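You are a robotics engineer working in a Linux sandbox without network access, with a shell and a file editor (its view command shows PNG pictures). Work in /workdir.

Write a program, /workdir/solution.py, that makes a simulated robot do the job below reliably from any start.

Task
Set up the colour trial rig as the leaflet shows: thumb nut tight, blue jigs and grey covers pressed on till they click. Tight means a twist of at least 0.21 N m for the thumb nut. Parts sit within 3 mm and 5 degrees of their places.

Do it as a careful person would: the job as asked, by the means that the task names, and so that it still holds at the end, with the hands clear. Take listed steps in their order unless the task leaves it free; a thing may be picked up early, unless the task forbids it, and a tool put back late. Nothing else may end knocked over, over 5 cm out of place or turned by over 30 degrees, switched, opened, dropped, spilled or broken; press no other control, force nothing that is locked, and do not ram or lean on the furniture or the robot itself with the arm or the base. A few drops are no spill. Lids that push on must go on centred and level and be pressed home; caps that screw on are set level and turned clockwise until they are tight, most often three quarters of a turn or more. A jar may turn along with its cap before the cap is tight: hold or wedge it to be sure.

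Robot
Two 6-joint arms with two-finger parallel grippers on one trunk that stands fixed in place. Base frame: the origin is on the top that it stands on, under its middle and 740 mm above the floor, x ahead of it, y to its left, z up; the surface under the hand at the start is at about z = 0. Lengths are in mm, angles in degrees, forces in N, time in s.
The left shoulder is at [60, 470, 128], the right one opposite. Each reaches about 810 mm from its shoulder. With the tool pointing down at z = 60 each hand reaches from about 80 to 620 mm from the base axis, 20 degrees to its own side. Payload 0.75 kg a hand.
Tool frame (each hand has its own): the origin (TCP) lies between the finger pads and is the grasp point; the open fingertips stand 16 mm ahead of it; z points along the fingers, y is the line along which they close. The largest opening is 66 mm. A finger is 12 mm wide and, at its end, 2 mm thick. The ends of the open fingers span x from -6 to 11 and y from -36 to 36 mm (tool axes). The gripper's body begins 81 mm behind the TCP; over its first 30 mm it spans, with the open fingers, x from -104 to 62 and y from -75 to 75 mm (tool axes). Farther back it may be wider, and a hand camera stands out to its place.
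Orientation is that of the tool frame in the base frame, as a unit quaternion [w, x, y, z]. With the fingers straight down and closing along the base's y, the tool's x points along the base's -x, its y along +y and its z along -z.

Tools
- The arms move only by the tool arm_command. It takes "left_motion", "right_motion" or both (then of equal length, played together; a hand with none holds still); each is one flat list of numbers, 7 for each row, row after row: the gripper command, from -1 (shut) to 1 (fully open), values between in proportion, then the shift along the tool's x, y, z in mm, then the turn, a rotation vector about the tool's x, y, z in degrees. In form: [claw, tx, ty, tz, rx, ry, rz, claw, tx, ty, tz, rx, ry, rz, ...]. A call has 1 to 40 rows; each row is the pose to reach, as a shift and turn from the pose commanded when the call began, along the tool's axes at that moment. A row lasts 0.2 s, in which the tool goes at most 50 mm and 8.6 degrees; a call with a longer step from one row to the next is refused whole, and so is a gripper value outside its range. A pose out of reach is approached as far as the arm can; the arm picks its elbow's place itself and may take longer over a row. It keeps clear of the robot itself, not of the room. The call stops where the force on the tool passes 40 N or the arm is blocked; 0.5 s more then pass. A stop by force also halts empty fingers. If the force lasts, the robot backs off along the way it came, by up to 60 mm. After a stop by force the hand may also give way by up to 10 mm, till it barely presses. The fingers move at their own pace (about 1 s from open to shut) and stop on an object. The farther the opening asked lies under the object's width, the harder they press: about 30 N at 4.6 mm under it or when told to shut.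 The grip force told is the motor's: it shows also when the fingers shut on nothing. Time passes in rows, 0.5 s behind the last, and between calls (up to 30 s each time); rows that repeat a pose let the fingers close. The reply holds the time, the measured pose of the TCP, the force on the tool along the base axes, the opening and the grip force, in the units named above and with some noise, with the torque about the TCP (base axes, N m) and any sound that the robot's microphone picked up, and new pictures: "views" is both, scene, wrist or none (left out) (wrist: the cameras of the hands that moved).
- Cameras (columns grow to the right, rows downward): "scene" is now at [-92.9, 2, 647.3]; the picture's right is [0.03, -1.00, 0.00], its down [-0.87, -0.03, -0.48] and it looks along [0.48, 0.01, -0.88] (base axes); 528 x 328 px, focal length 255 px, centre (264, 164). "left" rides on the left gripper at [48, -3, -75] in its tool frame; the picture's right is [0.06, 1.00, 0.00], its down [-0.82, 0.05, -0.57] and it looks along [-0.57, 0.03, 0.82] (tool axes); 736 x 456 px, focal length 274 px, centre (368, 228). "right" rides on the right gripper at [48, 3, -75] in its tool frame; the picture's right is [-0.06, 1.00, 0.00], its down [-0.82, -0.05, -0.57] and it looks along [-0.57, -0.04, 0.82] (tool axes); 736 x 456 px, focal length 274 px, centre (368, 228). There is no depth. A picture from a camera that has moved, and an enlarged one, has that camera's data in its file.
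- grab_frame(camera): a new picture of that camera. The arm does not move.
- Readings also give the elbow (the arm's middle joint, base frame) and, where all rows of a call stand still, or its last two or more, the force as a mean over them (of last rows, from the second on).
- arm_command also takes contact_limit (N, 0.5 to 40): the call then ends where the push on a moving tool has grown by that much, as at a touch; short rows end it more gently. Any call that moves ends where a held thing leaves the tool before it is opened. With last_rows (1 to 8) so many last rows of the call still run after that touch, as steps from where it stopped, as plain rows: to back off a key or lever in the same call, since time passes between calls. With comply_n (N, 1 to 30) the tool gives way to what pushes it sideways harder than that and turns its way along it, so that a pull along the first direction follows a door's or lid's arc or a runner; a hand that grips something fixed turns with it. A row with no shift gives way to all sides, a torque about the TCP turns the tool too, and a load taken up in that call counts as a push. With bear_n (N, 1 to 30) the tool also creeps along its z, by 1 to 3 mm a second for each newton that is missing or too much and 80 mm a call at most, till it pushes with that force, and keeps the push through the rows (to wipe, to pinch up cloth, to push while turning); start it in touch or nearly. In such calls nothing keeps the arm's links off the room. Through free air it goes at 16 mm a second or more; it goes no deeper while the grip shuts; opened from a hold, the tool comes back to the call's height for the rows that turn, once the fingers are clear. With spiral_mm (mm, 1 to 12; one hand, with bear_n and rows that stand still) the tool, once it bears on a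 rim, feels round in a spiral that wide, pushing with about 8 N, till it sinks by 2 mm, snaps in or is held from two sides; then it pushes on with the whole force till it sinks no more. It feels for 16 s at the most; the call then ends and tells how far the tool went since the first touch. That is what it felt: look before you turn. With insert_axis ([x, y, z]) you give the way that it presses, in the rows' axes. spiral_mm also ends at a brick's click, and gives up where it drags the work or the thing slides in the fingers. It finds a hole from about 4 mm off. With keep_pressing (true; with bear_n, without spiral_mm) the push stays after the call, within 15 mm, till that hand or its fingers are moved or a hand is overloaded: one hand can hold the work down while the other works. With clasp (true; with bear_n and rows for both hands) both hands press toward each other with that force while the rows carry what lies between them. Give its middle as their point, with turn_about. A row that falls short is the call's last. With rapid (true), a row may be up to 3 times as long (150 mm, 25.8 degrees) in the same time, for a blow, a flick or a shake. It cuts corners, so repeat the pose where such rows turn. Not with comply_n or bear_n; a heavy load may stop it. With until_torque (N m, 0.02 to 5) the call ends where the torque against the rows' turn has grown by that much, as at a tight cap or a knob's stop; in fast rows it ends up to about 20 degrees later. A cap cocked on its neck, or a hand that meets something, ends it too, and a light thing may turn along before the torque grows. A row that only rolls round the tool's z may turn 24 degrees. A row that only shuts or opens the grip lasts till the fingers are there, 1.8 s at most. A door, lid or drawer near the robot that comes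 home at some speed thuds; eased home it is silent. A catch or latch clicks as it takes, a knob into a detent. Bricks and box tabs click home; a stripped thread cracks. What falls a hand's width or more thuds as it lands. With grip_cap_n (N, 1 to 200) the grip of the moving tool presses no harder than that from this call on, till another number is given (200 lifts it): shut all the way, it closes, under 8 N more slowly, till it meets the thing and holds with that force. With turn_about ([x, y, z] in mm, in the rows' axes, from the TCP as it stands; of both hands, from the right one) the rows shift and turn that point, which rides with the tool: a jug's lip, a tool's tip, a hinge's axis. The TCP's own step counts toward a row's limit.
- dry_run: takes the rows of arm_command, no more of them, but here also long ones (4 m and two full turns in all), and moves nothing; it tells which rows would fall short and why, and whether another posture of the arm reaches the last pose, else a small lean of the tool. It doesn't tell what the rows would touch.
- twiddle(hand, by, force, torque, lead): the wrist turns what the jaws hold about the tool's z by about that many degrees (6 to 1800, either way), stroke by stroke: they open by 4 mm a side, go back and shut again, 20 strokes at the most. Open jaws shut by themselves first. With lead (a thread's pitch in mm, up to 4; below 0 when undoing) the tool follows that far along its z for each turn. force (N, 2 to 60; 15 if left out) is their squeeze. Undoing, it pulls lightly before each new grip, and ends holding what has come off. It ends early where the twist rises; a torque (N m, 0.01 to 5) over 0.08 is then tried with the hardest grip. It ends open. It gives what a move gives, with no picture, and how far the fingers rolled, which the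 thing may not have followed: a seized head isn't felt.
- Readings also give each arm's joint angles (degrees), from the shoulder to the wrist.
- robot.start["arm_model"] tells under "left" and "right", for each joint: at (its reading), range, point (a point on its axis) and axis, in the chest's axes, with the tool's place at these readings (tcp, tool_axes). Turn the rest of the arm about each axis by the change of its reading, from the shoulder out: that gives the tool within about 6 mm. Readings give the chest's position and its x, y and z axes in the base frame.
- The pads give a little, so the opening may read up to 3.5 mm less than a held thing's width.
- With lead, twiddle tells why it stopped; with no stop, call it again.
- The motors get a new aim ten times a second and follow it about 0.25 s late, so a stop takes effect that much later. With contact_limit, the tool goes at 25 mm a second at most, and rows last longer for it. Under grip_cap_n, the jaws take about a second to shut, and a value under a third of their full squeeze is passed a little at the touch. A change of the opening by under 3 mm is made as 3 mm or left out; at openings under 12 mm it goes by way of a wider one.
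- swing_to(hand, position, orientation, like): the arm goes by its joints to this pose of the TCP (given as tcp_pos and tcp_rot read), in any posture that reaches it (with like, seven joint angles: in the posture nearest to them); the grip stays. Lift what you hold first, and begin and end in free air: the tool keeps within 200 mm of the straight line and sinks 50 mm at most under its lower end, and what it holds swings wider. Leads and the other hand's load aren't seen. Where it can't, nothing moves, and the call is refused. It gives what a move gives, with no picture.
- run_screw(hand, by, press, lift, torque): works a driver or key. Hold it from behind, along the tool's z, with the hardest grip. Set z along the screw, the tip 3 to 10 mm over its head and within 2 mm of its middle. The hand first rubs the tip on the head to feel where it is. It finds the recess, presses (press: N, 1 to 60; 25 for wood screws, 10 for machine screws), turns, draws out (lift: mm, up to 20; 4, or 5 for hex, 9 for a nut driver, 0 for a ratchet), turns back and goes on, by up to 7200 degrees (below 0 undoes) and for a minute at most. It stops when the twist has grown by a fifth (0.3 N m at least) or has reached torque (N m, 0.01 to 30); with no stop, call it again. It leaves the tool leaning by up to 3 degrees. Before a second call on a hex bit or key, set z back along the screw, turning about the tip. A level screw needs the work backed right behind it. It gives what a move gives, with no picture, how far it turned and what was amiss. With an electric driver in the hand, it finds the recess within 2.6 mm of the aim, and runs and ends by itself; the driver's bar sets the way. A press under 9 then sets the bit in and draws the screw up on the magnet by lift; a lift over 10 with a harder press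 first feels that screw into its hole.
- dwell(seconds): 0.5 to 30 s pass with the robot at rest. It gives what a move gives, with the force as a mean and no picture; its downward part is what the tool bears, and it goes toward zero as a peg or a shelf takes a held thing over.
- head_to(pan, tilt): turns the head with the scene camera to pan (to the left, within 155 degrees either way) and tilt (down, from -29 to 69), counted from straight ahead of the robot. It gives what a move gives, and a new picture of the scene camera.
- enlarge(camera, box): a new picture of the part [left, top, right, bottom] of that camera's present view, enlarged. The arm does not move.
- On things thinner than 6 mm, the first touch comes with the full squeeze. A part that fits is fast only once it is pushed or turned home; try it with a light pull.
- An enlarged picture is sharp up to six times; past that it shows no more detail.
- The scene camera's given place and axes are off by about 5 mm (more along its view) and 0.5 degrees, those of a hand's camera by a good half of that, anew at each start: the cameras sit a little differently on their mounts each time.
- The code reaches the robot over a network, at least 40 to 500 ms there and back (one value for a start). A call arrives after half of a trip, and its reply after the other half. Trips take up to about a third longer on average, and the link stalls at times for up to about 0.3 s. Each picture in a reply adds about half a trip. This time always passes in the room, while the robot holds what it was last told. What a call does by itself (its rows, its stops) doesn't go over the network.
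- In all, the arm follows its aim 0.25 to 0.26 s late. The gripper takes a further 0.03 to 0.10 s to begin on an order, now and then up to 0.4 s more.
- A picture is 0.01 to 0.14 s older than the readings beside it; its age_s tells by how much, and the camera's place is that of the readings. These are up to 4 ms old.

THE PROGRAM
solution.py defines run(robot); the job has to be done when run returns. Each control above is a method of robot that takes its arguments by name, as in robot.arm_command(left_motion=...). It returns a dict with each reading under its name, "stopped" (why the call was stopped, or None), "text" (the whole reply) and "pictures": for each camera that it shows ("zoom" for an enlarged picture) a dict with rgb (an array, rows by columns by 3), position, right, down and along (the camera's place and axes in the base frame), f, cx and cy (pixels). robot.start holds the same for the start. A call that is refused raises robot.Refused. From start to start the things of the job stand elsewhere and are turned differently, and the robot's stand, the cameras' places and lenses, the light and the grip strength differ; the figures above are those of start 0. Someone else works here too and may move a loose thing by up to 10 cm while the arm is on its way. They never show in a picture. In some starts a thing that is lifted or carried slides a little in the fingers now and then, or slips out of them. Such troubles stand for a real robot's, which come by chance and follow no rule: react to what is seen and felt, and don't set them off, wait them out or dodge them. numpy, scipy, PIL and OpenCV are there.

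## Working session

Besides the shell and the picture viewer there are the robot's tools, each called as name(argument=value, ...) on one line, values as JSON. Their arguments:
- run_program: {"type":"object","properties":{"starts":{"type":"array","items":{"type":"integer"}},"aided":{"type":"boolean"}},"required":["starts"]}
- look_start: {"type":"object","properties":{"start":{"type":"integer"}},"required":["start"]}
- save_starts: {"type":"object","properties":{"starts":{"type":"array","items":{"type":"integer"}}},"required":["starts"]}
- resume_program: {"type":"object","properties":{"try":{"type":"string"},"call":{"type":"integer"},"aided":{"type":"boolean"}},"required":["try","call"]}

Start 0 reads:
clock: 0.0
left_tcp_pos: [289.9, 202.8, 295.1]
left_tcp_rot: [-0.004, 0.001, 1.0, 0.006]
left_wrist_force: [0.3, -0.2, -0.7]
left_moment: [0.01, 0.0, 0.0]
left_gripper_width: 66.0
left_grasp_force: 0.1
left_joint angles: [49.3, 0.7, 0.0, 76.3, 0.0, 103.9, 49.1]
left_elbow: [101.1, 421.9, 426.9]
right_tcp_pos: [288.3, -22.4, 249.2]
right_tcp_rot: [-0.004, -0.003, 1.0, -0.007]
right_wrist_force: [0.0, 2.1, 1.5]
right_moment: [-0.03, 0.05, -0.03]
right_gripper_width: 66.0
right_grasp_force: 0.0
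right_joint angles: [63.0, 37.8, 0.0, 28.6, 0.0, 114.6, 62.7]
right_elbow: [165.0, -264.0, 328.9]
chest position: [-0.0, 0.2, 128.0]
chest axes: [[1.0, 0.0004, 0.0], [-0.0004, 1.0, 0.0], [0.0, 0.0, 1.0]]
head pan, tilt: [1.7, 61.0]
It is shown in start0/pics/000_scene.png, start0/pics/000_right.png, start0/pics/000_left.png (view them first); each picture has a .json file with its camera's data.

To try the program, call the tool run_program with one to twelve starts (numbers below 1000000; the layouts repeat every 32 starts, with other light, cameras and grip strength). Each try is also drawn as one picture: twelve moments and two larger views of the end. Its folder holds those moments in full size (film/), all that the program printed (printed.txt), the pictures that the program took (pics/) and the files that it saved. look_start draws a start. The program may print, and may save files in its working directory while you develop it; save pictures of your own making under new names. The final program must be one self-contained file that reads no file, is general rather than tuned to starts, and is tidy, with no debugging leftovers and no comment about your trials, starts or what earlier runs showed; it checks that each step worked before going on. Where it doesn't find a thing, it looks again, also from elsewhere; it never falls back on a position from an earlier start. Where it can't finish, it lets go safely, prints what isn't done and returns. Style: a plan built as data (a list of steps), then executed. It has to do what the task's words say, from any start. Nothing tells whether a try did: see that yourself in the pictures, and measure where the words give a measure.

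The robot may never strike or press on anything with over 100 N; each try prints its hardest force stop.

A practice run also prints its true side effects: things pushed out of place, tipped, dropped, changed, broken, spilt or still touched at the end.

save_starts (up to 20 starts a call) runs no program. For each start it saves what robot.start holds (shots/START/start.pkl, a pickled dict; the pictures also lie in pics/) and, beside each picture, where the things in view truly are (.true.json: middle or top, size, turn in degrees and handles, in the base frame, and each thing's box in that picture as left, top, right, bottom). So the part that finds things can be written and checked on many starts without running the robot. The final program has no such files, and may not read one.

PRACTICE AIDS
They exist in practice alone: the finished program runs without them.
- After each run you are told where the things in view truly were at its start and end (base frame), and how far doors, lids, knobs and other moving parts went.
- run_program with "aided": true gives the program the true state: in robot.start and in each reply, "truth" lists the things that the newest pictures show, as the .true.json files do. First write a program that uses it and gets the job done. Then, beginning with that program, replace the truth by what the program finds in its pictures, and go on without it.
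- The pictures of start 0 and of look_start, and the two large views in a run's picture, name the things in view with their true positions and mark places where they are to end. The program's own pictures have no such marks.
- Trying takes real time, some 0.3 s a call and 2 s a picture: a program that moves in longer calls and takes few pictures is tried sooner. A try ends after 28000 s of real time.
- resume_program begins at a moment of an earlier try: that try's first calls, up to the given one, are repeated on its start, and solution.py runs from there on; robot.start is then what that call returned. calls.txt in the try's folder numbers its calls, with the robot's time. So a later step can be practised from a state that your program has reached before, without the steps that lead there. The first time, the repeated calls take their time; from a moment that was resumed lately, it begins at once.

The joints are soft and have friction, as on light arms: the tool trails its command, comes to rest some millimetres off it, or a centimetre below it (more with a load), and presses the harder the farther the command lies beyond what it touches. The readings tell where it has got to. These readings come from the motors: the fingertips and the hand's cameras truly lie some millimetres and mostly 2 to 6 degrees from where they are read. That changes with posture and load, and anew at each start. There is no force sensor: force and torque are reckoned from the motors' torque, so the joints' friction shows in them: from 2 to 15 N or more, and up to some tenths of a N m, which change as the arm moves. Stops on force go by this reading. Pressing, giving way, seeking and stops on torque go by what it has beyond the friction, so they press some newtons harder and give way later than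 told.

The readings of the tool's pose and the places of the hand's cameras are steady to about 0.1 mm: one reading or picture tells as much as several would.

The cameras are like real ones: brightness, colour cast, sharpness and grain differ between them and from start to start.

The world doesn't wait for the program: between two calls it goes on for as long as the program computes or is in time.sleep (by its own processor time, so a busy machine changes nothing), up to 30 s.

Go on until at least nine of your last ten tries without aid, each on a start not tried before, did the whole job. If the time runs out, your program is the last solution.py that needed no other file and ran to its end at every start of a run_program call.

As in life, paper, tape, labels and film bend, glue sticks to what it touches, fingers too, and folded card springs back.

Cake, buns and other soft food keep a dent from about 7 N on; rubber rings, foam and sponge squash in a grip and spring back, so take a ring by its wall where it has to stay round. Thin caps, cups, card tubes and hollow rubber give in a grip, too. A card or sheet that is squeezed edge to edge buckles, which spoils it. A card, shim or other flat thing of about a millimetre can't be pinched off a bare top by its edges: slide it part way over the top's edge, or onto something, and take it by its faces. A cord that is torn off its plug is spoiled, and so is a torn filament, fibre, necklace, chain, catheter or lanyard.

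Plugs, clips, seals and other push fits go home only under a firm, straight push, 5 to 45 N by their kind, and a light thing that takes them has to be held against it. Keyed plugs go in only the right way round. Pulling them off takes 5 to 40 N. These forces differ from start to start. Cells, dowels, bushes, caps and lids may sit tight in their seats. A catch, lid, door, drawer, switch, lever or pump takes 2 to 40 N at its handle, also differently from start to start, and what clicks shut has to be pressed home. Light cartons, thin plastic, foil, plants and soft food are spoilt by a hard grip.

```bash
cd /workdir; ls -laR . | head -50; cat start0/pics/*.json; nproc; free -g; python3 -V
```

```text
.:
total 16
drwxr-xr-x  4 agent agent 4096 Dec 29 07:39 .
drwxr-xr-x 22 root  root  4096 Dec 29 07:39 ..
drwxr-xr-x  2 agent agent 4096 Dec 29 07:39 pics
drwxr-xr-x  3 agent agent 4096 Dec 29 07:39 start0

./pics:
total 8
drwxr-xr-x 2 agent agent 4096 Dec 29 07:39 .
drwxr-xr-x 4 agent agent 4096 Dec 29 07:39 ..

./start0:
total 12
drwxr-xr-x 3 agent agent 4096 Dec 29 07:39 .
drwxr-xr-x 4 agent agent 4096 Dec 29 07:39 ..
drwxr-xr-x 2 agent agent 4096 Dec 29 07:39 pics

./start0/pics:
total 1104
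drwxr-xr-x 2 agent agent   4096 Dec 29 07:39 .
drwxr-xr-x 3 agent agent   4096 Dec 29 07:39 ..
-rw-r--r-- 1 agent agent    194 Jan  1  1970 000_left.json
-rw-r--r-- 1 agent agent 425869 Jan  1  1970 000_left.png
-rw-r--r-- 1 agent agent    197 Jan  1  1970 000_right.json
-rw-r--r-- 1 agent agent 418675 Jan  1  1970 000_right.png
-rw-r--r-- 1 agent agent    190 Jan  1  1970 000_scene.json
-rw-r--r-- 1 agent agent 260186 Jan  1  1970 000_scene.png
{"position": [243.9, 199.3, 371.4], "right": [-0.0578, 0.9982, 0.012], "down": [0.8222, 0.0407, 0.5677], "along": [0.5663, 0.0427, -0.8231], "f": 274.2, "cx": 368.0, "cy": 228.0, "age_s": 0.098}{"position": [241.4, -18.0, 324.4], "right": [0.0553, 0.9984, -0.0154], "down": [0.8214, -0.0367, 0.5691], "along": [0.5677, -0.0441, -0.8221], "f": 274.2, "cx": 368.0, "cy": 228.0, "age_s": 0.073}{"position": [-92.9, 2.0, 647.3], "right": [0.0308, -0.9995, 0.0], "down": [-0.8746, -0.027, -0.4841], "along": [0.4839, 0.0149, -0.875], "f": 255.1, "cx": 264.0, "cy": 164.0, "age_s": 0.09}2
               total        used        free      shared  buff/cache   available
Mem:               3           0           3           0           0           3
Swap:              0           0           0
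Python 3.13.15
```

View /workdir/start0/pics/000_scene.png

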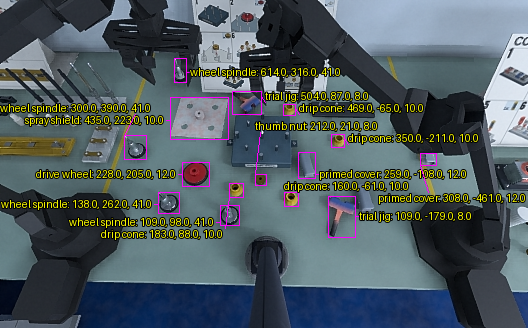

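View /workdir/start0/pics/000_right.png

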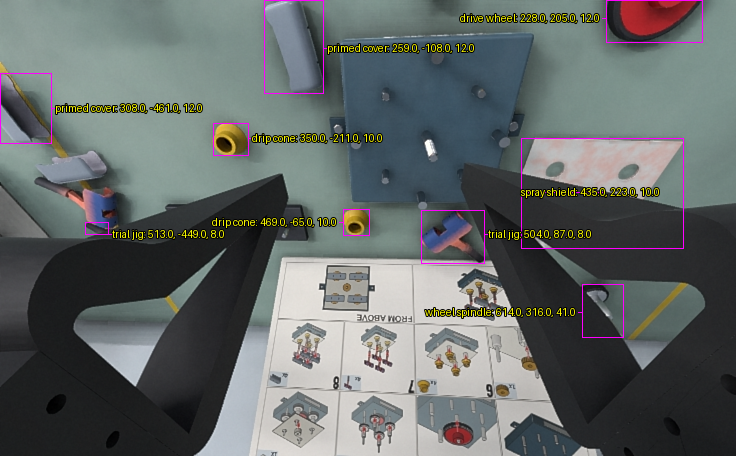

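View /workdir/start0/pics/000_left.png

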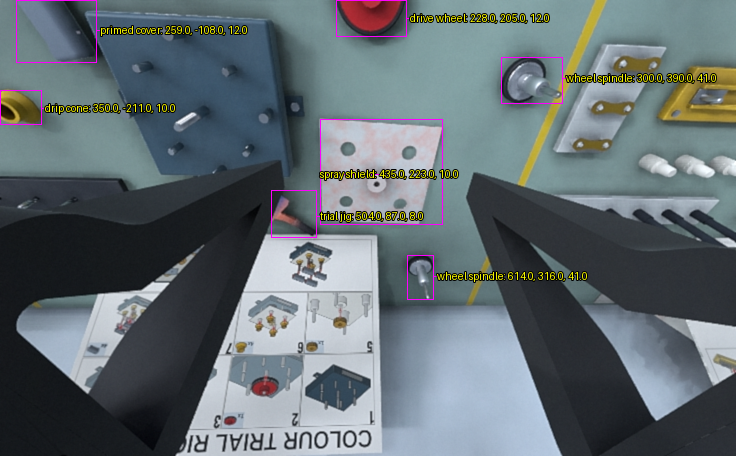

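save_starts(starts=[0,1,2,3,4,5,6,7])

```text
shots/0: start.pkl, pics/000_scene.true.json, pics/000_right.true.json, pics/000_left.true.json
shots/1: start.pkl, pics/000_scene.true.json, pics/000_right.true.json, pics/000_left.true.json
shots/2: start.pkl, pics/000_scene.true.json, pics/000_right.true.json, pics/000_left.true.json
shots/3: start.pkl, pics/000_scene.true.json, pics/000_right.true.json, pics/000_left.true.json
shots/4: start.pkl, pics/000_scene.true.json, pics/000_right.true.json, pics/000_left.true.json
shots/5: start.pkl, pics/000_scene.true.json, pics/000_right.true.json, pics/000_left.true.json
shots/6: start.pkl, pics/000_scene.true.json, pics/000_right.true.json, pics/000_left.true.json
shots/7: start.pkl, pics/000_scene.true.json, pics/000_right.true.json, pics/000_left.true.json
```

look_start(start=1)

```text
clock: 0.0
left_tcp_pos: [321.5, 144.3, 250.0]
left_tcp_rot: [-0.004, 0.002, 1.0, 0.006]
left_wrist_force: [0.0, 0.1, 0.4]
left_moment: [-0.01, -0.01, 0.01]
left_gripper_width: 66.1
left_grasp_force: 0.0
left_joint angles: [51.2, 12.6, 0.0, 69.3, 0.0, 98.9, 50.9]
left_elbow: [137.1, 374.1, 408.1]
right_tcp_pos: [341.7, -88.9, 249.3]
right_tcp_rot: [-0.005, -0.002, 1.0, -0.006]
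right_wrist_force: [0.8, 1.6, 0.9]
right_moment: [0.0, -0.03, 0.02]
right_gripper_width: 66.1
right_grasp_force: 0.1
right_joint angles: [53.5, 26.7, 0.0, 47.9, 0.1, 106.4, 53.3]
right_elbow: [172.0, -319.0, 369.1]
chest position: [0.3, 0.1, 128.0]
chest axes: [[1.0, 0.0, 0.0], [0.0, 1.0, 0.0], [0.0, 0.0, 1.0]]
head pan, tilt: [-0.2, 52.0]
pictures: runs/002_start1/pics/000_scene.png, runs/002_start1/pics/000_right.png, runs/002_start1/pics/000_left.png
```

```bash
cd /workdir; ls shots/0/pics; for f in shots/0/pics/*.true.json; do echo $f; cat $f; echo; done; python3 -c "
import pickle
s=pickle.load(open('shots/0/start.pkl','rb'))
for k,v in s.items():
    if k=='pictures':
        for c,p in v.items(): print(c,{kk:(vv if kk!='rgb' else vv.shape) for kk,vv in p.items()})
    else: print(k,repr(v))
"
```

```text
000_left.json
000_left.png
000_left.true.json
000_right.json
000_right.png
000_right.true.json
000_scene.json
000_scene.png
000_scene.true.json
shots/0/pics/000_left.true.json
{"time_s": 0.0, "things": [{"name": "drive wheel", "centre": [228.0, 205.0, 12.0], "size": [71.0, 71.0, 24.0], "yaw": -20.0, "tilt": 0, "foot_top_z": [0.0, 24.0], "box": [336, 0, 406, 36]}, {"name": "spray shield", "centre": [435.0, 223.0, 10.0], "size": [160.0, 160.0, 19.0], "yaw": -2.0, "tilt": 0, "foot_top_z": [0.0, 19.0], "box": [320, 119, 442, 224]}, {"name": "wheel spindle", "centre": [300.0, 390.0, 41.0], "size": [48.0, 48.0, 81.0], "yaw": 118.0, "tilt": 0, "foot_top_z": [0.0, 81.0], "box": [501, 57, 562, 103]}, {"name": "drip cone", "centre": [469.0, -65.0, 10.0], "size": [38.0, 36.0, 20.0], "yaw": -49.0, "tilt": 0, "foot_top_z": [0.0, 20.0]}, {"name": "wheel spindle", "centre": [138.0, 262.0, 41.0], "size": [48.0, 48.0, 81.0], "yaw": -170.0, "tilt": 0, "foot_top_z": [0.0, 81.0]},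 {"name": "drip cone", "centre": [160.0, -61.0, 10.0], "size": [38.0, 36.0, 20.0], "yaw": 20.0, "tilt": 0, "foot_top_z": [0.0, 20.0]}, {"name": "wheel spindle", "centre": [109.0, 98.0, 41.0], "size": [48.0, 48.0, 81.0], "yaw": -74.0, "tilt": 0, "foot_top_z": [0.0, 81.0]}, {"name": "drip cone", "centre": [350.0, -211.0, 10.0], "size": [38.0, 36.0, 20.0], "yaw": 166.0, "tilt": 0, "foot_top_z": [0.0, 20.0], "box": [0, 90, 41, 124]}, {"name": "wheel spindle", "centre": [614.0, 316.0, 41.0], "size": [48.0, 48.0, 81.0], "yaw": 70.0, "tilt": 0, "foot_top_z": [0.0, 81.0], "box": [407, 255, 433, 299]}, {"name": "drip cone", "centre": [183.0, 88.0, 10.0], "size": [38.0, 36.0, 20.0], "yaw": -50.0, "tilt": 0, "foot_top_z": [0.0, 20.0]}, {"name": "thumb nut", "centre": [212.0, 21.0, 8.0], "size": [30.0, 29.0, 15.0], "yaw": 163.0, "tilt": 0, "foot_top_z": [0.0, 15.0]}, {"name": "trial jig", "centre": [504.0, 87.0, 8.0], "size": [66.0, 20.0, 100.0], "yaw": -43.0, "tilt": 87, "foot_top_z": [-4.0, 21.0], "box": [271, 190, 316, 237]}, {"name": "primed cover", "centre": [259.0, -108.0, 12.0], "size": [72.0, 25.0, 31.0], "yaw": -170.0, "tilt": 90, "foot_top_z": [0.0, 25.0], "box": [16, 0, 96, 62]}, {"name": "trial jig", "centre": [513.0, -449.0, 8.0], "size": [66.0, 20.0, 100.0], "yaw": 133.0, "tilt": 87, "foot_top_z": [-4.0, 21.0]}, {"name": "primed cover", "centre": [308.0, -461.0, 12.0], "size": [72.0, 25.0, 31.0], "yaw": 0.0, "tilt": 90, "foot_top_z": [0.0, 25.0]}, {"name": "trial jig", "centre": [109.0, -179.0, 8.0], "size": [66.0, 20.0, 100.0], "yaw": 68.0, "tilt": 87, "foot_top_z": [-4.0, 21.0]}]}
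shots/0/pics/000_right.true.json
{"time_s": 0.0, "things": [{"name": "drive wheel", "centre": [228.0, 205.0, 12.0], "size": [71.0, 71.0, 24.0], "yaw": -20.0, "tilt": 0, "foot_top_z": [0.0, 24.0], "box": [606, 0, 702, 42]}, {"name": "spray shield", "centre": [435.0, 223.0, 10.0], "size": [160.0, 160.0, 19.0], "yaw": -2.0, "tilt": 0, "foot_top_z": [0.0, 19.0], "box": [521, 138, 683, 248]}, {"name": "wheel spindle", "centre": [300.0, 390.0, 41.0], "size": [48.0, 48.0, 81.0], "yaw": 118.0, "tilt": 0, "foot_top_z": [0.0, 81.0]}, {"name": "drip cone", "centre": [469.0, -65.0, 10.0], "size": [38.0, 36.0, 20.0], "yaw": -49.0, "tilt": 0, "foot_top_z": [0.0, 20.0], "box": [343, 209, 369, 235]}, {"name": "wheel spindle", "centre": [138.0, 262.0, 41.0], "size": [48.0, 48.0, 81.0], "yaw": -170.0, "tilt": 0, "foot_top_z": [0.0, 81.0]}, {"name": "drip cone", "centre": [160.0, -61.0, 10.0], "size": [38.0, 36.0, 20.0], "yaw": 20.0, "tilt": 0, "foot_top_z": [0.0, 20.0]}, {"name": "wheel spindle", "centre": [109.0, 98.0, 41.0], "size": [48.0, 48.0, 81.0], "yaw": -74.0, "tilt": 0, "foot_top_z": [0.0, 81.0]}, {"name": "drip cone", "centre": [350.0, -211.0, 10.0], "size": [38.0, 36.0, 20.0], "yaw": 166.0, "tilt": 0, "foot_top_z": [0.0, 20.0], "box": [213, 123, 248, 155]}, {"name": "wheel spindle", "centre": [614.0, 316.0, 41.0], "size": [48.0, 48.0, 81.0], "yaw": 70.0, "tilt": 0, "foot_top_z": [0.0, 81.0], "box": [582, 284, 623, 337]}, {"name": "drip cone", "centre": [183.0, 88.0, 10.0], "size": [38.0, 36.0, 20.0], "yaw": -50.0, "tilt": 0, "foot_top_z": [0.0, 20.0]}, {"name": "thumb nut", "centre": [212.0, 21.0, 8.0], "size": [30.0, 29.0, 15.0], "yaw": 163.0, "tilt": 0, "foot_top_z": [0.0, 15.0]}, {"name": "trial jig", "centre": [504.0, 87.0, 8.0], "size": [66.0, 20.0, 100.0], "yaw": -43.0, "tilt":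 87, "foot_top_z": [-4.0, 21.0], "box": [421, 210, 484, 263]}, {"name": "primed cover", "centre": [259.0, -108.0, 12.0], "size": [72.0, 25.0, 31.0], "yaw": -170.0, "tilt": 90, "foot_top_z": [0.0, 25.0], "box": [264, 0, 323, 93]}, {"name": "trial jig", "centre": [513.0, -449.0, 8.0], "size": [66.0, 20.0, 100.0], "yaw": 133.0, "tilt": 87, "foot_top_z": [-4.0, 21.0], "box": [85, 222, 108, 234]}, {"name": "primed cover", "centre": [308.0, -461.0, 12.0], "size": [72.0, 25.0, 31.0], "yaw": 0.0, "tilt": 90, "foot_top_z": [0.0, 25.0], "box": [0, 73, 51, 143]}, {"name": "trial jig", "centre": [109.0, -179.0, 8.0], "size": [66.0, 20.0, 100.0], "yaw": 68.0, "tilt": 87, "foot_top_z": [-4.0, 21.0]}]}
shots/0/pics/000_scene.true.json
{"time_s": 0.0, "things": [{"name": "drive wheel", "centre": [228.0, 205.0, 12.0], "size": [71.0, 71.0, 24.0], "yaw": -20.0, "tilt": 0, "foot_top_z": [0.0, 24.0], "box": [182, 162, 209, 186]}, {"name": "spray shield", "centre": [435.0, 223.0, 10.0], "size": [160.0, 160.0, 19.0], "yaw": -2.0, "tilt": 0, "foot_top_z": [0.0, 19.0], "box": [170, 97, 228, 139]}, {"name": "wheel spindle", "centre": [300.0, 390.0, 41.0], "size": [48.0, 48.0, 81.0], "yaw": 118.0, "tilt": 0, "foot_top_z": [0.0, 81.0], "box": [124, 135, 146, 159]}, {"name": "drip cone", "centre": [469.0, -65.0, 10.0], "size": [38.0, 36.0, 20.0], "yaw": -49.0, "tilt": 0, "foot_top_z": [0.0, 20.0], "box": [283, 104, 295, 115]}, {"name": "wheel spindle", "centre": [138.0, 262.0, 41.0], "size": [48.0, 48.0, 81.0], "yaw": -170.0, "tilt": 0, "foot_top_z": [0.0, 81.0], "box": [158, 192, 179, 213]}, {"name": "drip cone", "centre": [160.0, -61.0, 10.0], "size": [38.0, 36.0, 20.0], "yaw": 20.0, "tilt": 0, "foot_top_z": [0.0, 20.0], "box": [284, 192, 298, 206]}, {"name": "wheel spindle", "centre": [109.0, 98.0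, 41.0], "size": [48.0, 48.0, 81.0], "yaw": -74.0, "tilt": 0, "foot_top_z": [0.0, 81.0], "box": [220, 205, 239, 225]}, {"name": "drip cone", "centre": [350.0, -211.0, 10.0], "size": [38.0, 36.0, 20.0], "yaw": 166.0, "tilt": 0, "foot_top_z": [0.0, 20.0], "box": [331, 134, 344, 147]}, {"name": "wheel spindle", "centre": [614.0, 316.0, 41.0], "size": [48.0, 48.0, 81.0], "yaw": 70.0, "tilt": 0, "foot_top_z": [0.0, 81.0], "box": [174, 58, 186, 82]}, {"name": "drip cone", "centre": [183.0, 88.0, 10.0], "size": [38.0, 36.0, 20.0], "yaw": -50.0, "tilt": 0, "foot_top_z": [0.0, 20.0], "box": [229, 183, 243, 197]}, {"name": "thumb nut", "centre": [212.0, 21.0, 8.0], "size": [30.0, 29.0, 15.0], "yaw": 163.0, "tilt": 0, "foot_top_z": [0.0, 15.0], "box": [255, 174, 266, 185]}, {"name": "trial jig", "centre": [504.0, 87.0, 8.0], "size": [66.0, 20.0, 100.0], "yaw": -43.0, "tilt": 87, "foot_top_z": [-4.0, 21.0], "box": [232, 91, 261, 114]}, {"name": "primed cover", "centre": [259.0, -108.0, 12.0], "size": [72.0, 25.0, 31.0], "yaw": -170.0, "tilt": 90, "foot_top_z": [0.0, 25.0], "box": [298, 152, 315, 178]}, {"name": "trial jig", "centre": [513.0, -449.0, 8.0], "size": [66.0, 20.0, 100.0], "yaw": 133.0, "tilt": 87, "foot_top_z": [-4.0, 21.0]}, {"name": "primed cover", "centre": [308.0, -461.0, 12.0], "size": [72.0, 25.0, 31.0], "yaw": 0.0, "tilt": 90, "foot_top_z": [0.0, 25.0], "box": [420, 153, 436, 165]}, {"name": "trial jig", "centre": [109.0, -179.0, 8.0], "size": [66.0, 20.0, 100.0], "yaw": 68.0, "tilt": 87, "foot_top_z": [-4.0, 21.0], "box": [328, 196, 355, 237]}]}
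stopped None
text 'clock: 0.0\nleft_tcp_pos: [289.9, 202.8, 295.1]\nleft_tcp_rot: [-0.004, 0.001, 1.0, 0.006]\nleft_wrist_force: [0.3, -0.2, -0.7]\nleft_moment: [0.01, 0.0, 0.0]\nleft_gripper_width: 66.0\nleft_grasp_force: 0.1\nleft_joint angles: [49.3, 0.7, 0.0, 76.3, 0.0, 103.9, 49.1]\nleft_elbow: [101.1, 421.9, 426.9]\nright_tcp_pos: [288.3, -22.4, 249.2]\nright_tcp_rot: [-0.004, -0.003, 1.0, -0.007]\nright_wrist_force: [0.0, 2.1, 1.5]\nright_moment: [-0.03, 0.05, -0.03]\nright_gripper_width: 66.0\nright_grasp_force: 0.0\nright_joint angles: [63.0, 37.8, 0.0, 28.6, 0.0, 114.6, 62.7]\nright_elbow: [165.0, -264.0, 328.9]\nchest position: [-0.0, 0.2, 128.0]\nchest axes: [[1.0, 0.0004, 0.0], [-0.0004, 1.0, 0.0], [0.0, 0.0, 1.0]]\nhead pan, tilt: [1.7, 61.0]'
clock 0.0
left_tcp_pos [289.9, 202.8, 295.1]
left_tcp_rot [-0.004, 0.001, 1.0, 0.006]
left_wrist_force [0.3, -0.2, -0.7]
left_moment [0.01, 0.0, 0.0]
left_gripper_width 66.0
left_grasp_force 0.1
left_joint angles [49.3, 0.7, 0.0, 76.3, 0.0, 103.9, 49.1]
left_elbow [101.1, 421.9, 426.9]
right_tcp_pos [288.3, -22.4, 249.2]
right_tcp_rot [-0.004, -0.003, 1.0, -0.007]
right_wrist_force [0.0, 2.1, 1.5]
right_moment [-0.03, 0.05, -0.03]
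right_gripper_width 66.0
right_grasp_force 0.0
right_joint angles [63.0, 37.8, 0.0, 28.6, 0.0, 114.6, 62.7]
right_elbow [165.0, -264.0, 328.9]
chest position [-0.0, 0.2, 128.0]
chest axes [[1.0, 0.0004, 0.0], [-0.0004, 1.0, 0.0], [0.0, 0.0, 1.0]]
head pan, tilt [1.7, 61.0]
scene {'position': array([-92.9,   2. , 647.3]), 'right': array([ 0.0308, -0.9995,  0.    ]), 'down': array([-0.8746, -0.027 , -0.4841]), 'along': array([ 0.4839,  0.0149, -0.875 ]), 'f': 255.1, 'cx': 264.0, 'cy': 164.0, 'age_s': 0.09, 'rgb': (328, 528, 3)}
right {'position': array([241.4, -18. , 324.4]), 'right': array([ 0.0553,  0.9984, -0.0154]), 'down': array([ 0.8214, -0.0367,  0.5691]), 'along': array([ 0.5677, -0.0441, -0.8221]), 'f': 274.2, 'cx': 368.0, 'cy': 228.0, 'age_s': 0.073, 'rgb': (456, 736, 3)}
left {'position': array([243.9, 199.3, 371.4]), 'right': array([-0.0578,  0.9982,  0.012 ]), 'down': array([0.8222, 0.0407, 0.5677]), 'along': array([ 0.5663,  0.0427, -0.8231]), 'f': 274.2, 'cx': 368.0, 'cy': 228.0, 'age_s': 0.098, 'rgb': (456, 736, 3)}
arm_model {'left': {'at': [49.32, 0.72, 0.0, 76.27, -0.01, 103.89, 49.14], 'range': [[-175.0, 175.0], [-104.0, 70.0], [0.0, 0.0], [2.0, 178.0], [-175.0, 175.0], [-105.0, 126.0], [-175.0, 175.0]], 'point': [[60.0, 470.0, -48.0], [60.0, 470.0, 0.0], [60.0, 470.0, 0.0], [101.3, 422.0, 299.3], [228.3, 274.2, 344.3], [291.8, 200.3, 366.8], [290.8, 201.6, 262.1]], 'axis': [[0.0, 0.0, -1.0], [0.7583, 0.6519, 0.0], [0.0, 0.0, 0.0], [0.7583, 0.6519, 0.0], [-0.6351, 0.7389, -0.2251], [0.7583, 0.6519, 0.0001], [0.0099, -0.0117, 0.9999]], 'slides': [False, False, False, False, False, False, False], 'tcp': [289.9, 202.7, 167.1], 'tool_axes': [[-1.0, 0.0022, 0.0091], [0.0023, 0.9999, 0.0116], [-0.0091, 0.0117, -0.9999]]}, 'right': {'at': [62.96, 37.77, 0.0, 28.59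, 0.05, 114.59, 62.69], 'range': [[-175.0, 175.0], [-104.0, 70.0], [0.0, 0.0], [2.0, 178.0], [-175.0, 175.0], [-105.0, 126.0], [-175.0, 175.0]], 'point': [[60.0, -470.0, -48.0], [60.0, -470.0, 0.0], [60.0, -470.0, 0.0], [164.9, -264.4, 200.7], [248.2, -101.2, 280.9], [289.9, -19.6, 320.9], [289.0, -21.1, 216.2]], 'axis': [[0.0, 0.0, 1.0], [-0.8907, 0.4546, 0.0], [0.0, 0.0, 0.0], [-0.8907, 0.4546, 0.0], [0.4165, 0.816, 0.4009], [-0.8909, 0.4543, 0.0007], [-0.0083, -0.0146, -0.9999]], 'slides': [False, False, False, False, False, False, False], 'tcp': [288.3, -22.5, 121.2], 'tool_axes': [[-1.0, -0.0043, 0.0076], [-0.0044, 0.9999, -0.0146], [-0.0075, -0.0146, -0.9999]]}}
```

View /workdir/runs/002_start1/pics/000_scene.png

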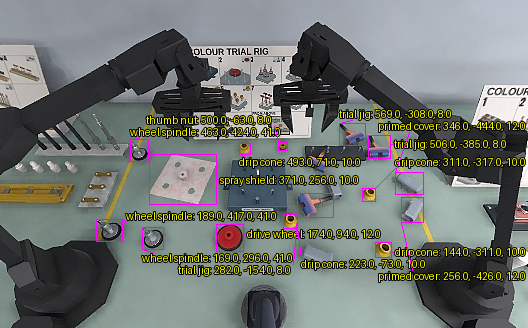

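View /workdir/runs/002_start1/pics/000_right.png

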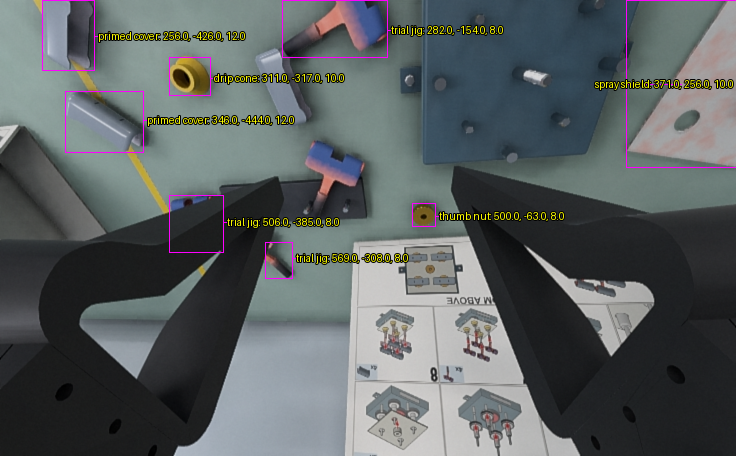

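```bash
cd /workdir; mkdir -p dev; cat > solution.py <<'EOF'
import numpy as np
from scipy.spatial.transform import Rotation as Rot
def run(robot):
    s = robot.start
    print(s.keys())
    print(s.get('truth'))
    # arms out to the sides
    r = robot.swing_to(hand='left', position=[250,450,330], orientation=[0,0,1,0])
    print(r['text'])
    r = robot.swing_to(hand='right', position=[250,-450,330], orientation=[0,0,1,0])
    print(r['text'])
    r = robot.head_to(pan=0, tilt=35)
    print(r['text'])
    r = robot.enlarge(camera='scene', box=[170,80,370,220])
    print(r['text'], {k:v for k,v in r['pictures']['zoom'].items() if k!='rgb'}, r['pictures']['zoom']['rgb'].shape)
    r = robot.head_to(pan=0, tilt=55)
    r = robot.enlarge(camera='scene', box=[100,60,270,260])
    r = robot.enlarge(camera='scene', box=[260,60,460,260])
    r = robot.swing_to(hand='right', position=[430,0,230], orientation=[0,0,1,0])
    r = robot.grab_frame(camera='right')
    r = robot.swing_to(hand='right', position=[450,60,260], orientation=list(Rot.from_euler('y',150,degrees=True).as_quat()[[3,0,1,2]]))
    r = robot.grab_frame(camera='right')
    for b in ([250,0,490,150],[250,110,490,260]):
        r = robot.enlarge(camera='right', box=b)
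EOF
```

```text
(no output)
```

run_program(starts=[0], aided=true)

```text
start 0: the program crashed; ended at 8 s after 8 calls; force stops 0; side effects: none; picture: runs/003_start0/film.png
truly, at the start (base frame, mm): drive wheel middle [228.0, 205.0, 12.0], turned -20.0 degrees; spray shield middle [435.0, 223.0, 10.0], turned -2.0 degrees; wheel spindle middle [300.0, 390.0, 41.0], turned 118.0 degrees; drip cone middle [469.0, -65.0, 10.0], turned -49.0 degrees; wheel spindle middle [138.0, 262.0, 41.0], turned -170.0 degrees; drip cone middle [160.0, -61.0, 10.0], turned 20.0 degrees; wheel spindle middle [109.0, 98.0, 41.0], turned -74.0 degrees; drip cone middle [350.0, -211.0, 10.0], turned 166.0 degrees; wheel spindle middle [614.0, 316.0, 41.0], turned 70.0 degrees; drip cone middle [183.0, 88.0, 10.0], turned -50.0 degrees; thumb nut middle [212.0, 21.0, 8.0], turned 163.0 degrees; trial jig middle [504.0, 87.0, 8.0], turned -43.0 degrees; primed cover middle [259.0, -108.0, 12.0], turned -170.0 degrees; trial jig middle [513.0, -449.0, 8.0], turned 133.0 degrees; primed cover middle [308.0, -461.0, 12.0], turned 0.0 degrees; trial jig middle [109.0, -179.0, 8.0], turned 68.0 degrees
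truly, at the end (base frame, mm): drive wheel middle [228.0, 205.0, 12.0], turned -20.0 degrees; spray shield middle [435.0, 223.0, 10.0], turned -2.0 degrees; wheel spindle middle [300.0, 390.0, 41.0], turned 118.0 degrees; drip cone middle [469.0, -65.0, 10.0], turned -49.0 degrees; wheel spindle middle [138.0, 262.0, 41.0], turned -170.0 degrees; drip cone middle [160.0, -61.0, 10.0], turned 20.0 degrees; wheel spindle middle [109.0, 98.0, 41.0], turned -74.0 degrees; drip cone middle [350.0, -211.0, 10.0], turned 166.0 degrees; wheel spindle middle [614.0, 316.0, 41.0], turned 70.0 degrees; drip cone middle [183.0, 88.0, 10.0], turned -50.0 degrees; thumb nut middle [212.0, 21.0, 8.0], turned 163.0 degrees; trial jig middle [504.0, 87.0, 8.0], turned -43.0 degrees; primed cover middle [259.0, -108.0, 12.0], turned -170.0 degrees; trial jig middle [513.0, -449.0, 8.0], turned 133.0 degrees; primed cover middle [308.0, -461.0, 12.0], turned 0.0 degrees; trial jig middle [109.0, -179.0, 8.0], turned 68.0 degrees

chest position: [-0.0, 0.2, 128.0]
chest axes: [[1.0, 0.0001, 0.0], [-0.0001, 1.0, 0.0], [0.0, 0.0, 1.0]]
head pan, tilt: [1.7, 61.0]
clock: 3.9
left_tcp_pos: [252.4, 448.9, 327.8]
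left_tcp_rot: [-0.004, 0.002, 1.0, 0.002]
left_wrist_force: [3.5, -0.3, 2.9]
left_moment: [-0.03, -0.14, 0.0]
left_gripper_width: 66.0
left_grasp_force: 0.1
left_joint angles: [6.4, -27.4, 0.0, 96.8, -0.1, 111.2, 6.1]
left_elbow: [-25.0, 479.2, 421.9]
right_tcp_pos: [251.8, -449.4, 328.0]
right_tcp_rot: [-0.006, -0.001, 1.0, 0.0]
right_wrist_force: [4.3, 1.2, 4.4]
right_moment: [0.0, 0.16, 0.0]
right_gripper_width: 66.0
right_grasp_force: 0.0
right_joint angles: [6.0, -27.4, 0.0, 96.7, 0.1, 111.4, 6.0]
right_elbow: [-24.8, -478.9, 421.9]
chest position: [-0.0, 0.2, 128.0]
chest axes: [[1.0, -0.0001, 0.0], [0.0001, 1.0, 0.0], [0.0, 0.0, 1.0]]
head pan, tilt: [1.7, 61.0]
clock: 5.4
left_tcp_pos: [252.3, 449.0, 327.6]
left_tcp_rot: [-0.004, 0.001, 1.0, 0.002]
left_wrist_force: [3.6, -0.9, 2.8]
left_moment: [-0.06, -0.14, -0.01]
left_gripper_width: 66.0
left_grasp_force: 0.2
left_joint angles: [6.4, -27.4, 0.0, 96.8, -0.1, 111.2, 6.1]
left_elbow: [-25.0, 479.2, 421.9]
right_tcp_pos: [251.7, -449.5, 327.6]
right_tcp_rot: [-0.007, -0.001, 1.0, 0.0]
right_wrist_force: [3.4, 1.7, 3.8]
right_moment: [0.0, 0.12, 0.0]
right_gripper_width: 66.0
right_grasp_force: 0.0
right_joint angles: [6.0, -27.4, 0.0, 96.8, 0.1, 111.4, 6.0]
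right_elbow: [-24.8, -478.9, 421.9]
chest position: [-0.0, 0.2, 128.0]
chest axes: [[1.0, 0.0, 0.0], [0.0, 1.0, 0.0], [0.0, 0.0, 1.0]]
head pan, tilt: [0.0, 35.1]
2.34 times; it has an f, cx and cy of its own {'position': array([-69.1,  -0. , 683.7]), 'right': array([-6.e-04, -1.e+00,  0.e+00]), 'down': array([-5.746e-01,  3.000e-04, -8.184e-01]), 'along': array([ 8.184e-01, -5.000e-04, -5.746e-01]), 'f': 597.7, 'cx': 249.9, 'cy': 196.8, 'age_s': 0.094} (328, 528, 3)
Traceback (most recent call last):
  File "solution.py", line 19, in run
    r = robot.swing_to(hand='right', position=[430,0,230], orientation=[0,0,1,0])
Refused: it found no way there; nothing moved
```

```bash
cd /workdir; ls runs/003_start0 runs/003_start0/*/; cat runs/003_start0/calls.txt; head -c 3000 runs/003_start0/printed.txt
```

```text
runs/003_start0:
calls.txt
film
film.png
pics
printed.txt
solution.py

runs/003_start0/film/:
00_0s.png
01_0s.png
02_5s.png
03_5s.png
04_5s.png
05_5s.png
06_7s.png
07_7s.png
08_7s.png
09_7s.png
10_8s.png
11_8s.png

runs/003_start0/pics/:
000_left.json
000_left.png
000_right.json
000_right.png
000_scene.json
000_scene.png
003_scene.json
003_scene.png
004_zoom.json
004_zoom.png
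005_scene.json
005_scene.png
006_zoom.json
006_zoom.png
007_zoom.json
007_zoom.png
1 1.7 s swing_to
2 3.9 s swing_to
3 5.4 s head_to
4 5.7 s enlarge
5 7.2 s head_to
6 7.4 s enlarge
7 7.7 s enlarge
dict_keys(['stopped', 'text', 'clock', 'left_tcp_pos', 'left_tcp_rot', 'left_wrist_force', 'left_moment', 'left_gripper_width', 'left_grasp_force', 'left_joint angles', 'left_elbow', 'right_tcp_pos', 'right_tcp_rot', 'right_wrist_force', 'right_moment', 'right_gripper_width', 'right_grasp_force', 'right_joint angles', 'right_elbow', 'chest position', 'chest axes', 'head pan, tilt', 'truth', 'pictures', 'arm_model'])
[{'name': 'drive wheel', 'centre': [228.0, 205.0, 12.0], 'size': [71.0, 71.0, 24.0], 'yaw': -20.0, 'tilt': 0, 'foot_top_z': [0.0, 24.0]}, {'name': 'spray shield', 'centre': [435.0, 223.0, 10.0], 'size': [160.0, 160.0, 19.0], 'yaw': -2.0, 'tilt': 0, 'foot_top_z': [0.0, 19.0]}, {'name': 'wheel spindle', 'centre': [300.0, 390.0, 41.0], 'size': [48.0, 48.0, 81.0], 'yaw': 118.0, 'tilt': 0, 'foot_top_z': [0.0, 81.0]}, {'name': 'drip cone', 'centre': [469.0, -65.0, 10.0], 'size': [38.0, 36.0, 20.0], 'yaw': -49.0, 'tilt': 0, 'foot_top_z': [0.0, 20.0]}, {'name': 'wheel spindle', 'centre': [138.0, 262.0, 41.0], 'size': [48.0, 48.0, 81.0], 'yaw': -170.0, 'tilt': 0, 'foot_top_z': [0.0, 81.0]}, {'name': 'drip cone', 'centre': [160.0, -61.0, 10.0], 'size': [38.0, 36.0, 20.0], 'yaw': 20.0, 'tilt': 0, 'foot_top_z': [0.0, 20.0]}, {'name': 'wheel spindle', 'centre': [109.0, 98.0, 41.0], 'size': [48.0, 48.0, 81.0], 'yaw': -74.0, 'tilt': 0, 'foot_top_z': [0.0, 81.0]}, {'name': 'drip cone', 'centre': [350.0, -211.0, 10.0], 'size': [38.0, 36.0, 20.0], 'yaw': 166.0, 'tilt': 0, 'foot_top_z': [0.0, 20.0]}, {'name': 'wheel spindle', 'centre': [614.0, 316.0, 41.0], 'size': [48.0, 48.0, 81.0],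 'yaw': 70.0, 'tilt': 0, 'foot_top_z': [0.0, 81.0]}, {'name': 'drip cone', 'centre': [183.0, 88.0, 10.0], 'size': [38.0, 36.0, 20.0], 'yaw': -50.0, 'tilt': 0, 'foot_top_z': [0.0, 20.0]}, {'name': 'thumb nut', 'centre': [212.0, 21.0, 8.0], 'size': [30.0, 29.0, 15.0], 'yaw': 163.0, 'tilt': 0, 'foot_top_z': [0.0, 15.0]}, {'name': 'trial jig', 'centre': [504.0, 87.0, 8.0], 'size': [66.0, 20.0, 100.0], 'yaw': -43.0, 'tilt': 87, 'foot_top_z': [-4.0, 21.0]}, {'name': 'primed cover', 'centre': [259.0, -108.0, 12.0], 'size': [72.0, 25.0, 31.0], 'yaw': -170.0, 'tilt': 90, 'foot_top_z': [0.0, 25.0]}, {'name': 'trial jig', 'centre': [513.0, -449.0, 8.0], 'size': [66.0, 20.0, 100.0], 'yaw': 133.0, 'tilt': 87, 'foot_top_z': [-4.0, 21.0]}, {'name': 'primed cover', 'centre': [308.0, -461.0, 12.0], 'size': [72.0, 25.0, 31.0], 'yaw': 0.0, 'tilt': 90, 'foot_top_z': [0.0, 25.0]}, {'name': 'trial jig', 'centre': [109.0, -179.0, 8.0], 'size': [66.0, 20.0, 100.0], 'yaw': 68.0, 'tilt': 87, 'foot_top_z': [-4.0, 21.0]}]
clock: 1.7
left_tcp_pos: [252.9, 448.8, 328.1]
left_tcp_rot: [-0.003, 0.001, 1.0, 0.001]
left_wrist_force: [2.9, -1.4, 3.5]
left_moment: [-0.05, -0.18, 0.0]
left_gripper_width: 66.0
left_grasp_force: 0.0
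left_joint angles: [6.4, -27.4, 0.0, 96.7, -0.1, 111.1, 6.2]
left_elbow: [-25.0, 479.9, 421.8]
right_tcp_pos: [287.7, -23.2, 251.9]
right_tcp_rot: [-0.004, -0.003, 1.0, -0.007]
right
```

View /workdir/runs/003_start0/film.png

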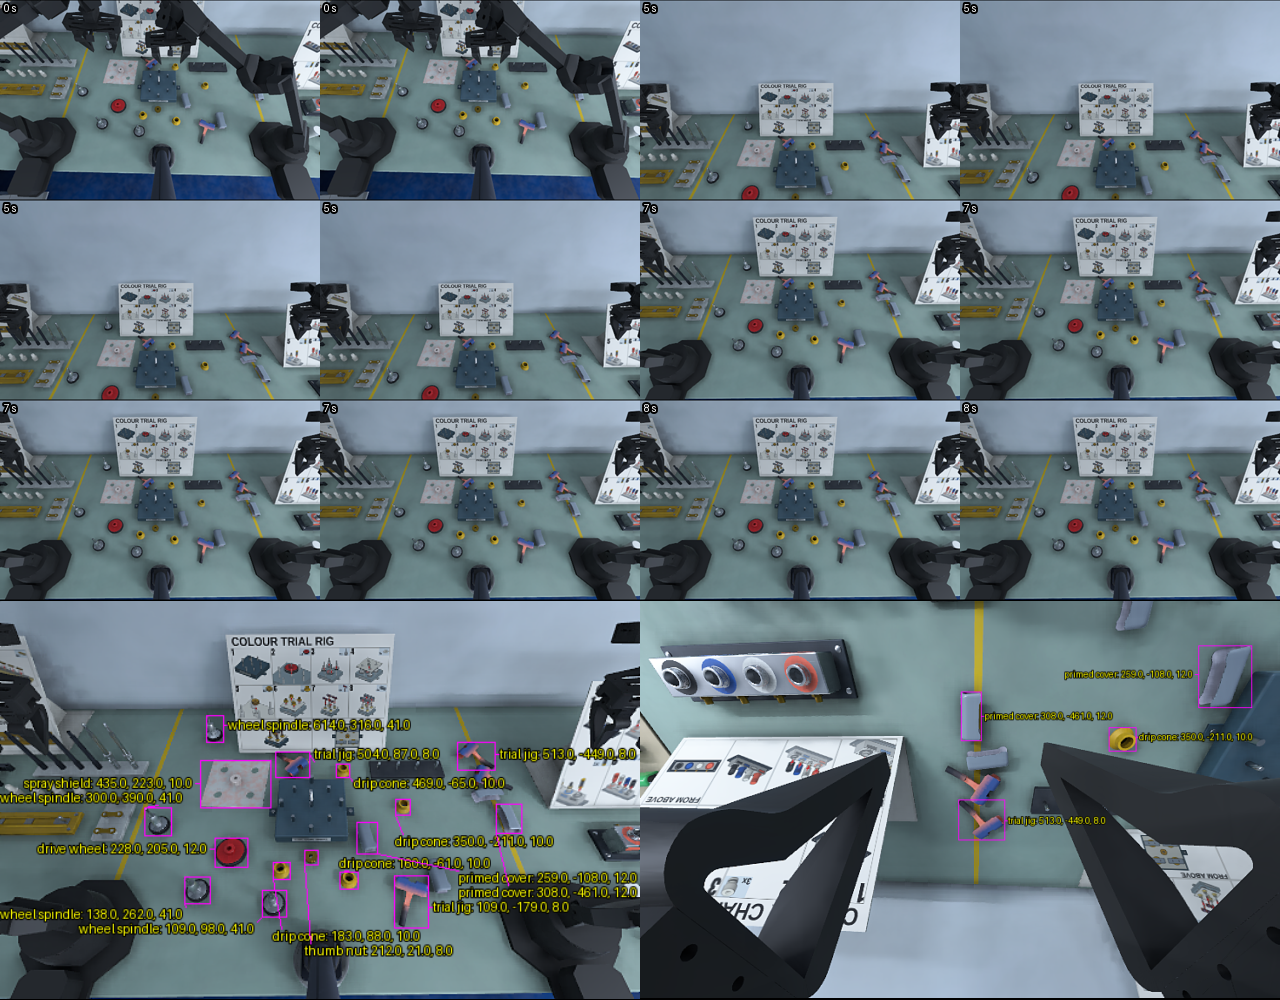

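View /workdir/runs/003_start0/pics/004_zoom.png

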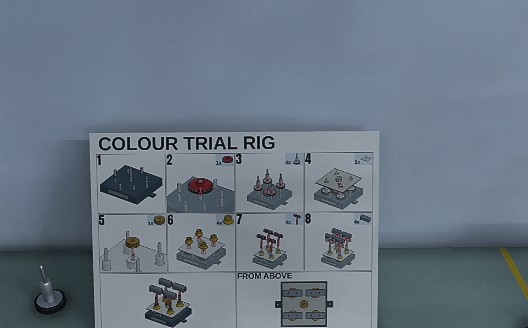

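View /workdir/runs/003_start0/pics/007_zoom.png

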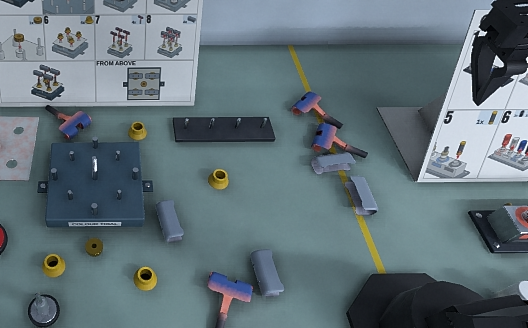

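```bash
cd /workdir; cat > dev/lib0.py <<'EOF'
import numpy as np
from scipy.spatial.transform import Rotation as Rot
def q2R(q): return Rot.from_quat([q[1],q[2],q[3],q[0]]).as_matrix()
def R2q(R):
    q=Rot.from_matrix(R).as_quat(); return [float(q[3]),float(q[0]),float(q[1]),float(q[2])]
DOWN=np.diag([-1.,1,-1])
def Rz(a): return Rot.from_euler('z',a,degrees=True).as_matrix()
def Ry(a): return Rot.from_euler('y',a,degrees=True).as_matrix()
def Rx(a): return Rot.from_euler('x',a,degrees=True).as_matrix()
class Arm:
    def __init__(s,robot,hand):
        s.robot=robot; s.hand=hand; s.g=1.0
        s.p=np.array(robot.start[hand+'_tcp_pos']); s.R=q2R(robot.start[hand+'_tcp_rot'])
    def go(s,p,R=None,g=None,step=40,astep=8,**kw):
        R=s.R if R is None else R; g=s.g if g is None else g
        d=s.R.T@(np.array(p,float)-s.p); rv=Rot.from_matrix(s.R.T@R).as_rotvec(degrees=True)
        n=max(1,int(np.ceil(max(np.linalg.norm(d)/step,np.linalg.norm(rv)/astep))))
        rows=[]
        for i in range(1,n+1): rows+=[g,*(d*i/n),*(rv*i/n)]
        r=s.robot.arm_command(**{s.hand+'_motion':[float(x) for x in rows]},**kw)
        s.p=np.array(p,float); s.R=R; s.g=g
        return r
EOF
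cat dev/lib0.py > solution.py; cat >> solution.py <<'EOF'
def run(robot):
    L=Arm(robot,'left'); A=Arm(robot,'right')
    L.go([250,450,330],DOWN); A.go([250,-450,330],DOWN)
    r = robot.head_to(pan=0, tilt=28)
    cam=r['pictures']['scene']
    for b in ([195,160,283,215],[250,160,338,215],[195,205,283,260],[250,205,338,260]):
        r = robot.enlarge(camera='scene', box=b)
    r=A.go([330,0,330],DOWN); print(r['text'])
    r=A.go([470,60,260],Ry(-35)@DOWN,views='wrist'); print(r['text'])
    for j in range(3):
        for i in range(3):
            robot.enlarge(camera='right', box=[150+i*140,40+j*90,150+i*140+170,40+j*90+105])
    r=A.go([330,0,200],DOWN,views='wrist'); print(r['text'])
    robot.enlarge(camera='right', box=[250,0,500,155])
    r=A.go([430,-240,120],DOWN,views='wrist'); print(r['text'])
    r=A.go([500,-440,120],DOWN,views='wrist'); print(r['text'])
    r=A.go([380,-440,100],DOWN,views='wrist'); print(r['text'])
    r=A.go([160,-200,100],DOWN,views='wrist'); print(r['text'])
    r=A.go([230,20,130],DOWN,views='wrist'); print(r['text'])
    r=A.go([250,-400,300],DOWN,views='wrist'); print(r['text'])
    r=L.go([460,220,120],DOWN,views='wrist'); print(r['text'])
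    r=L.go([240,205,140],DOWN,views='wrist'); print(r['text'])
    r=L.go([340,390,140],DOWN,views='wrist'); print(r['text'])
EOF
```

```text
(no output)
```

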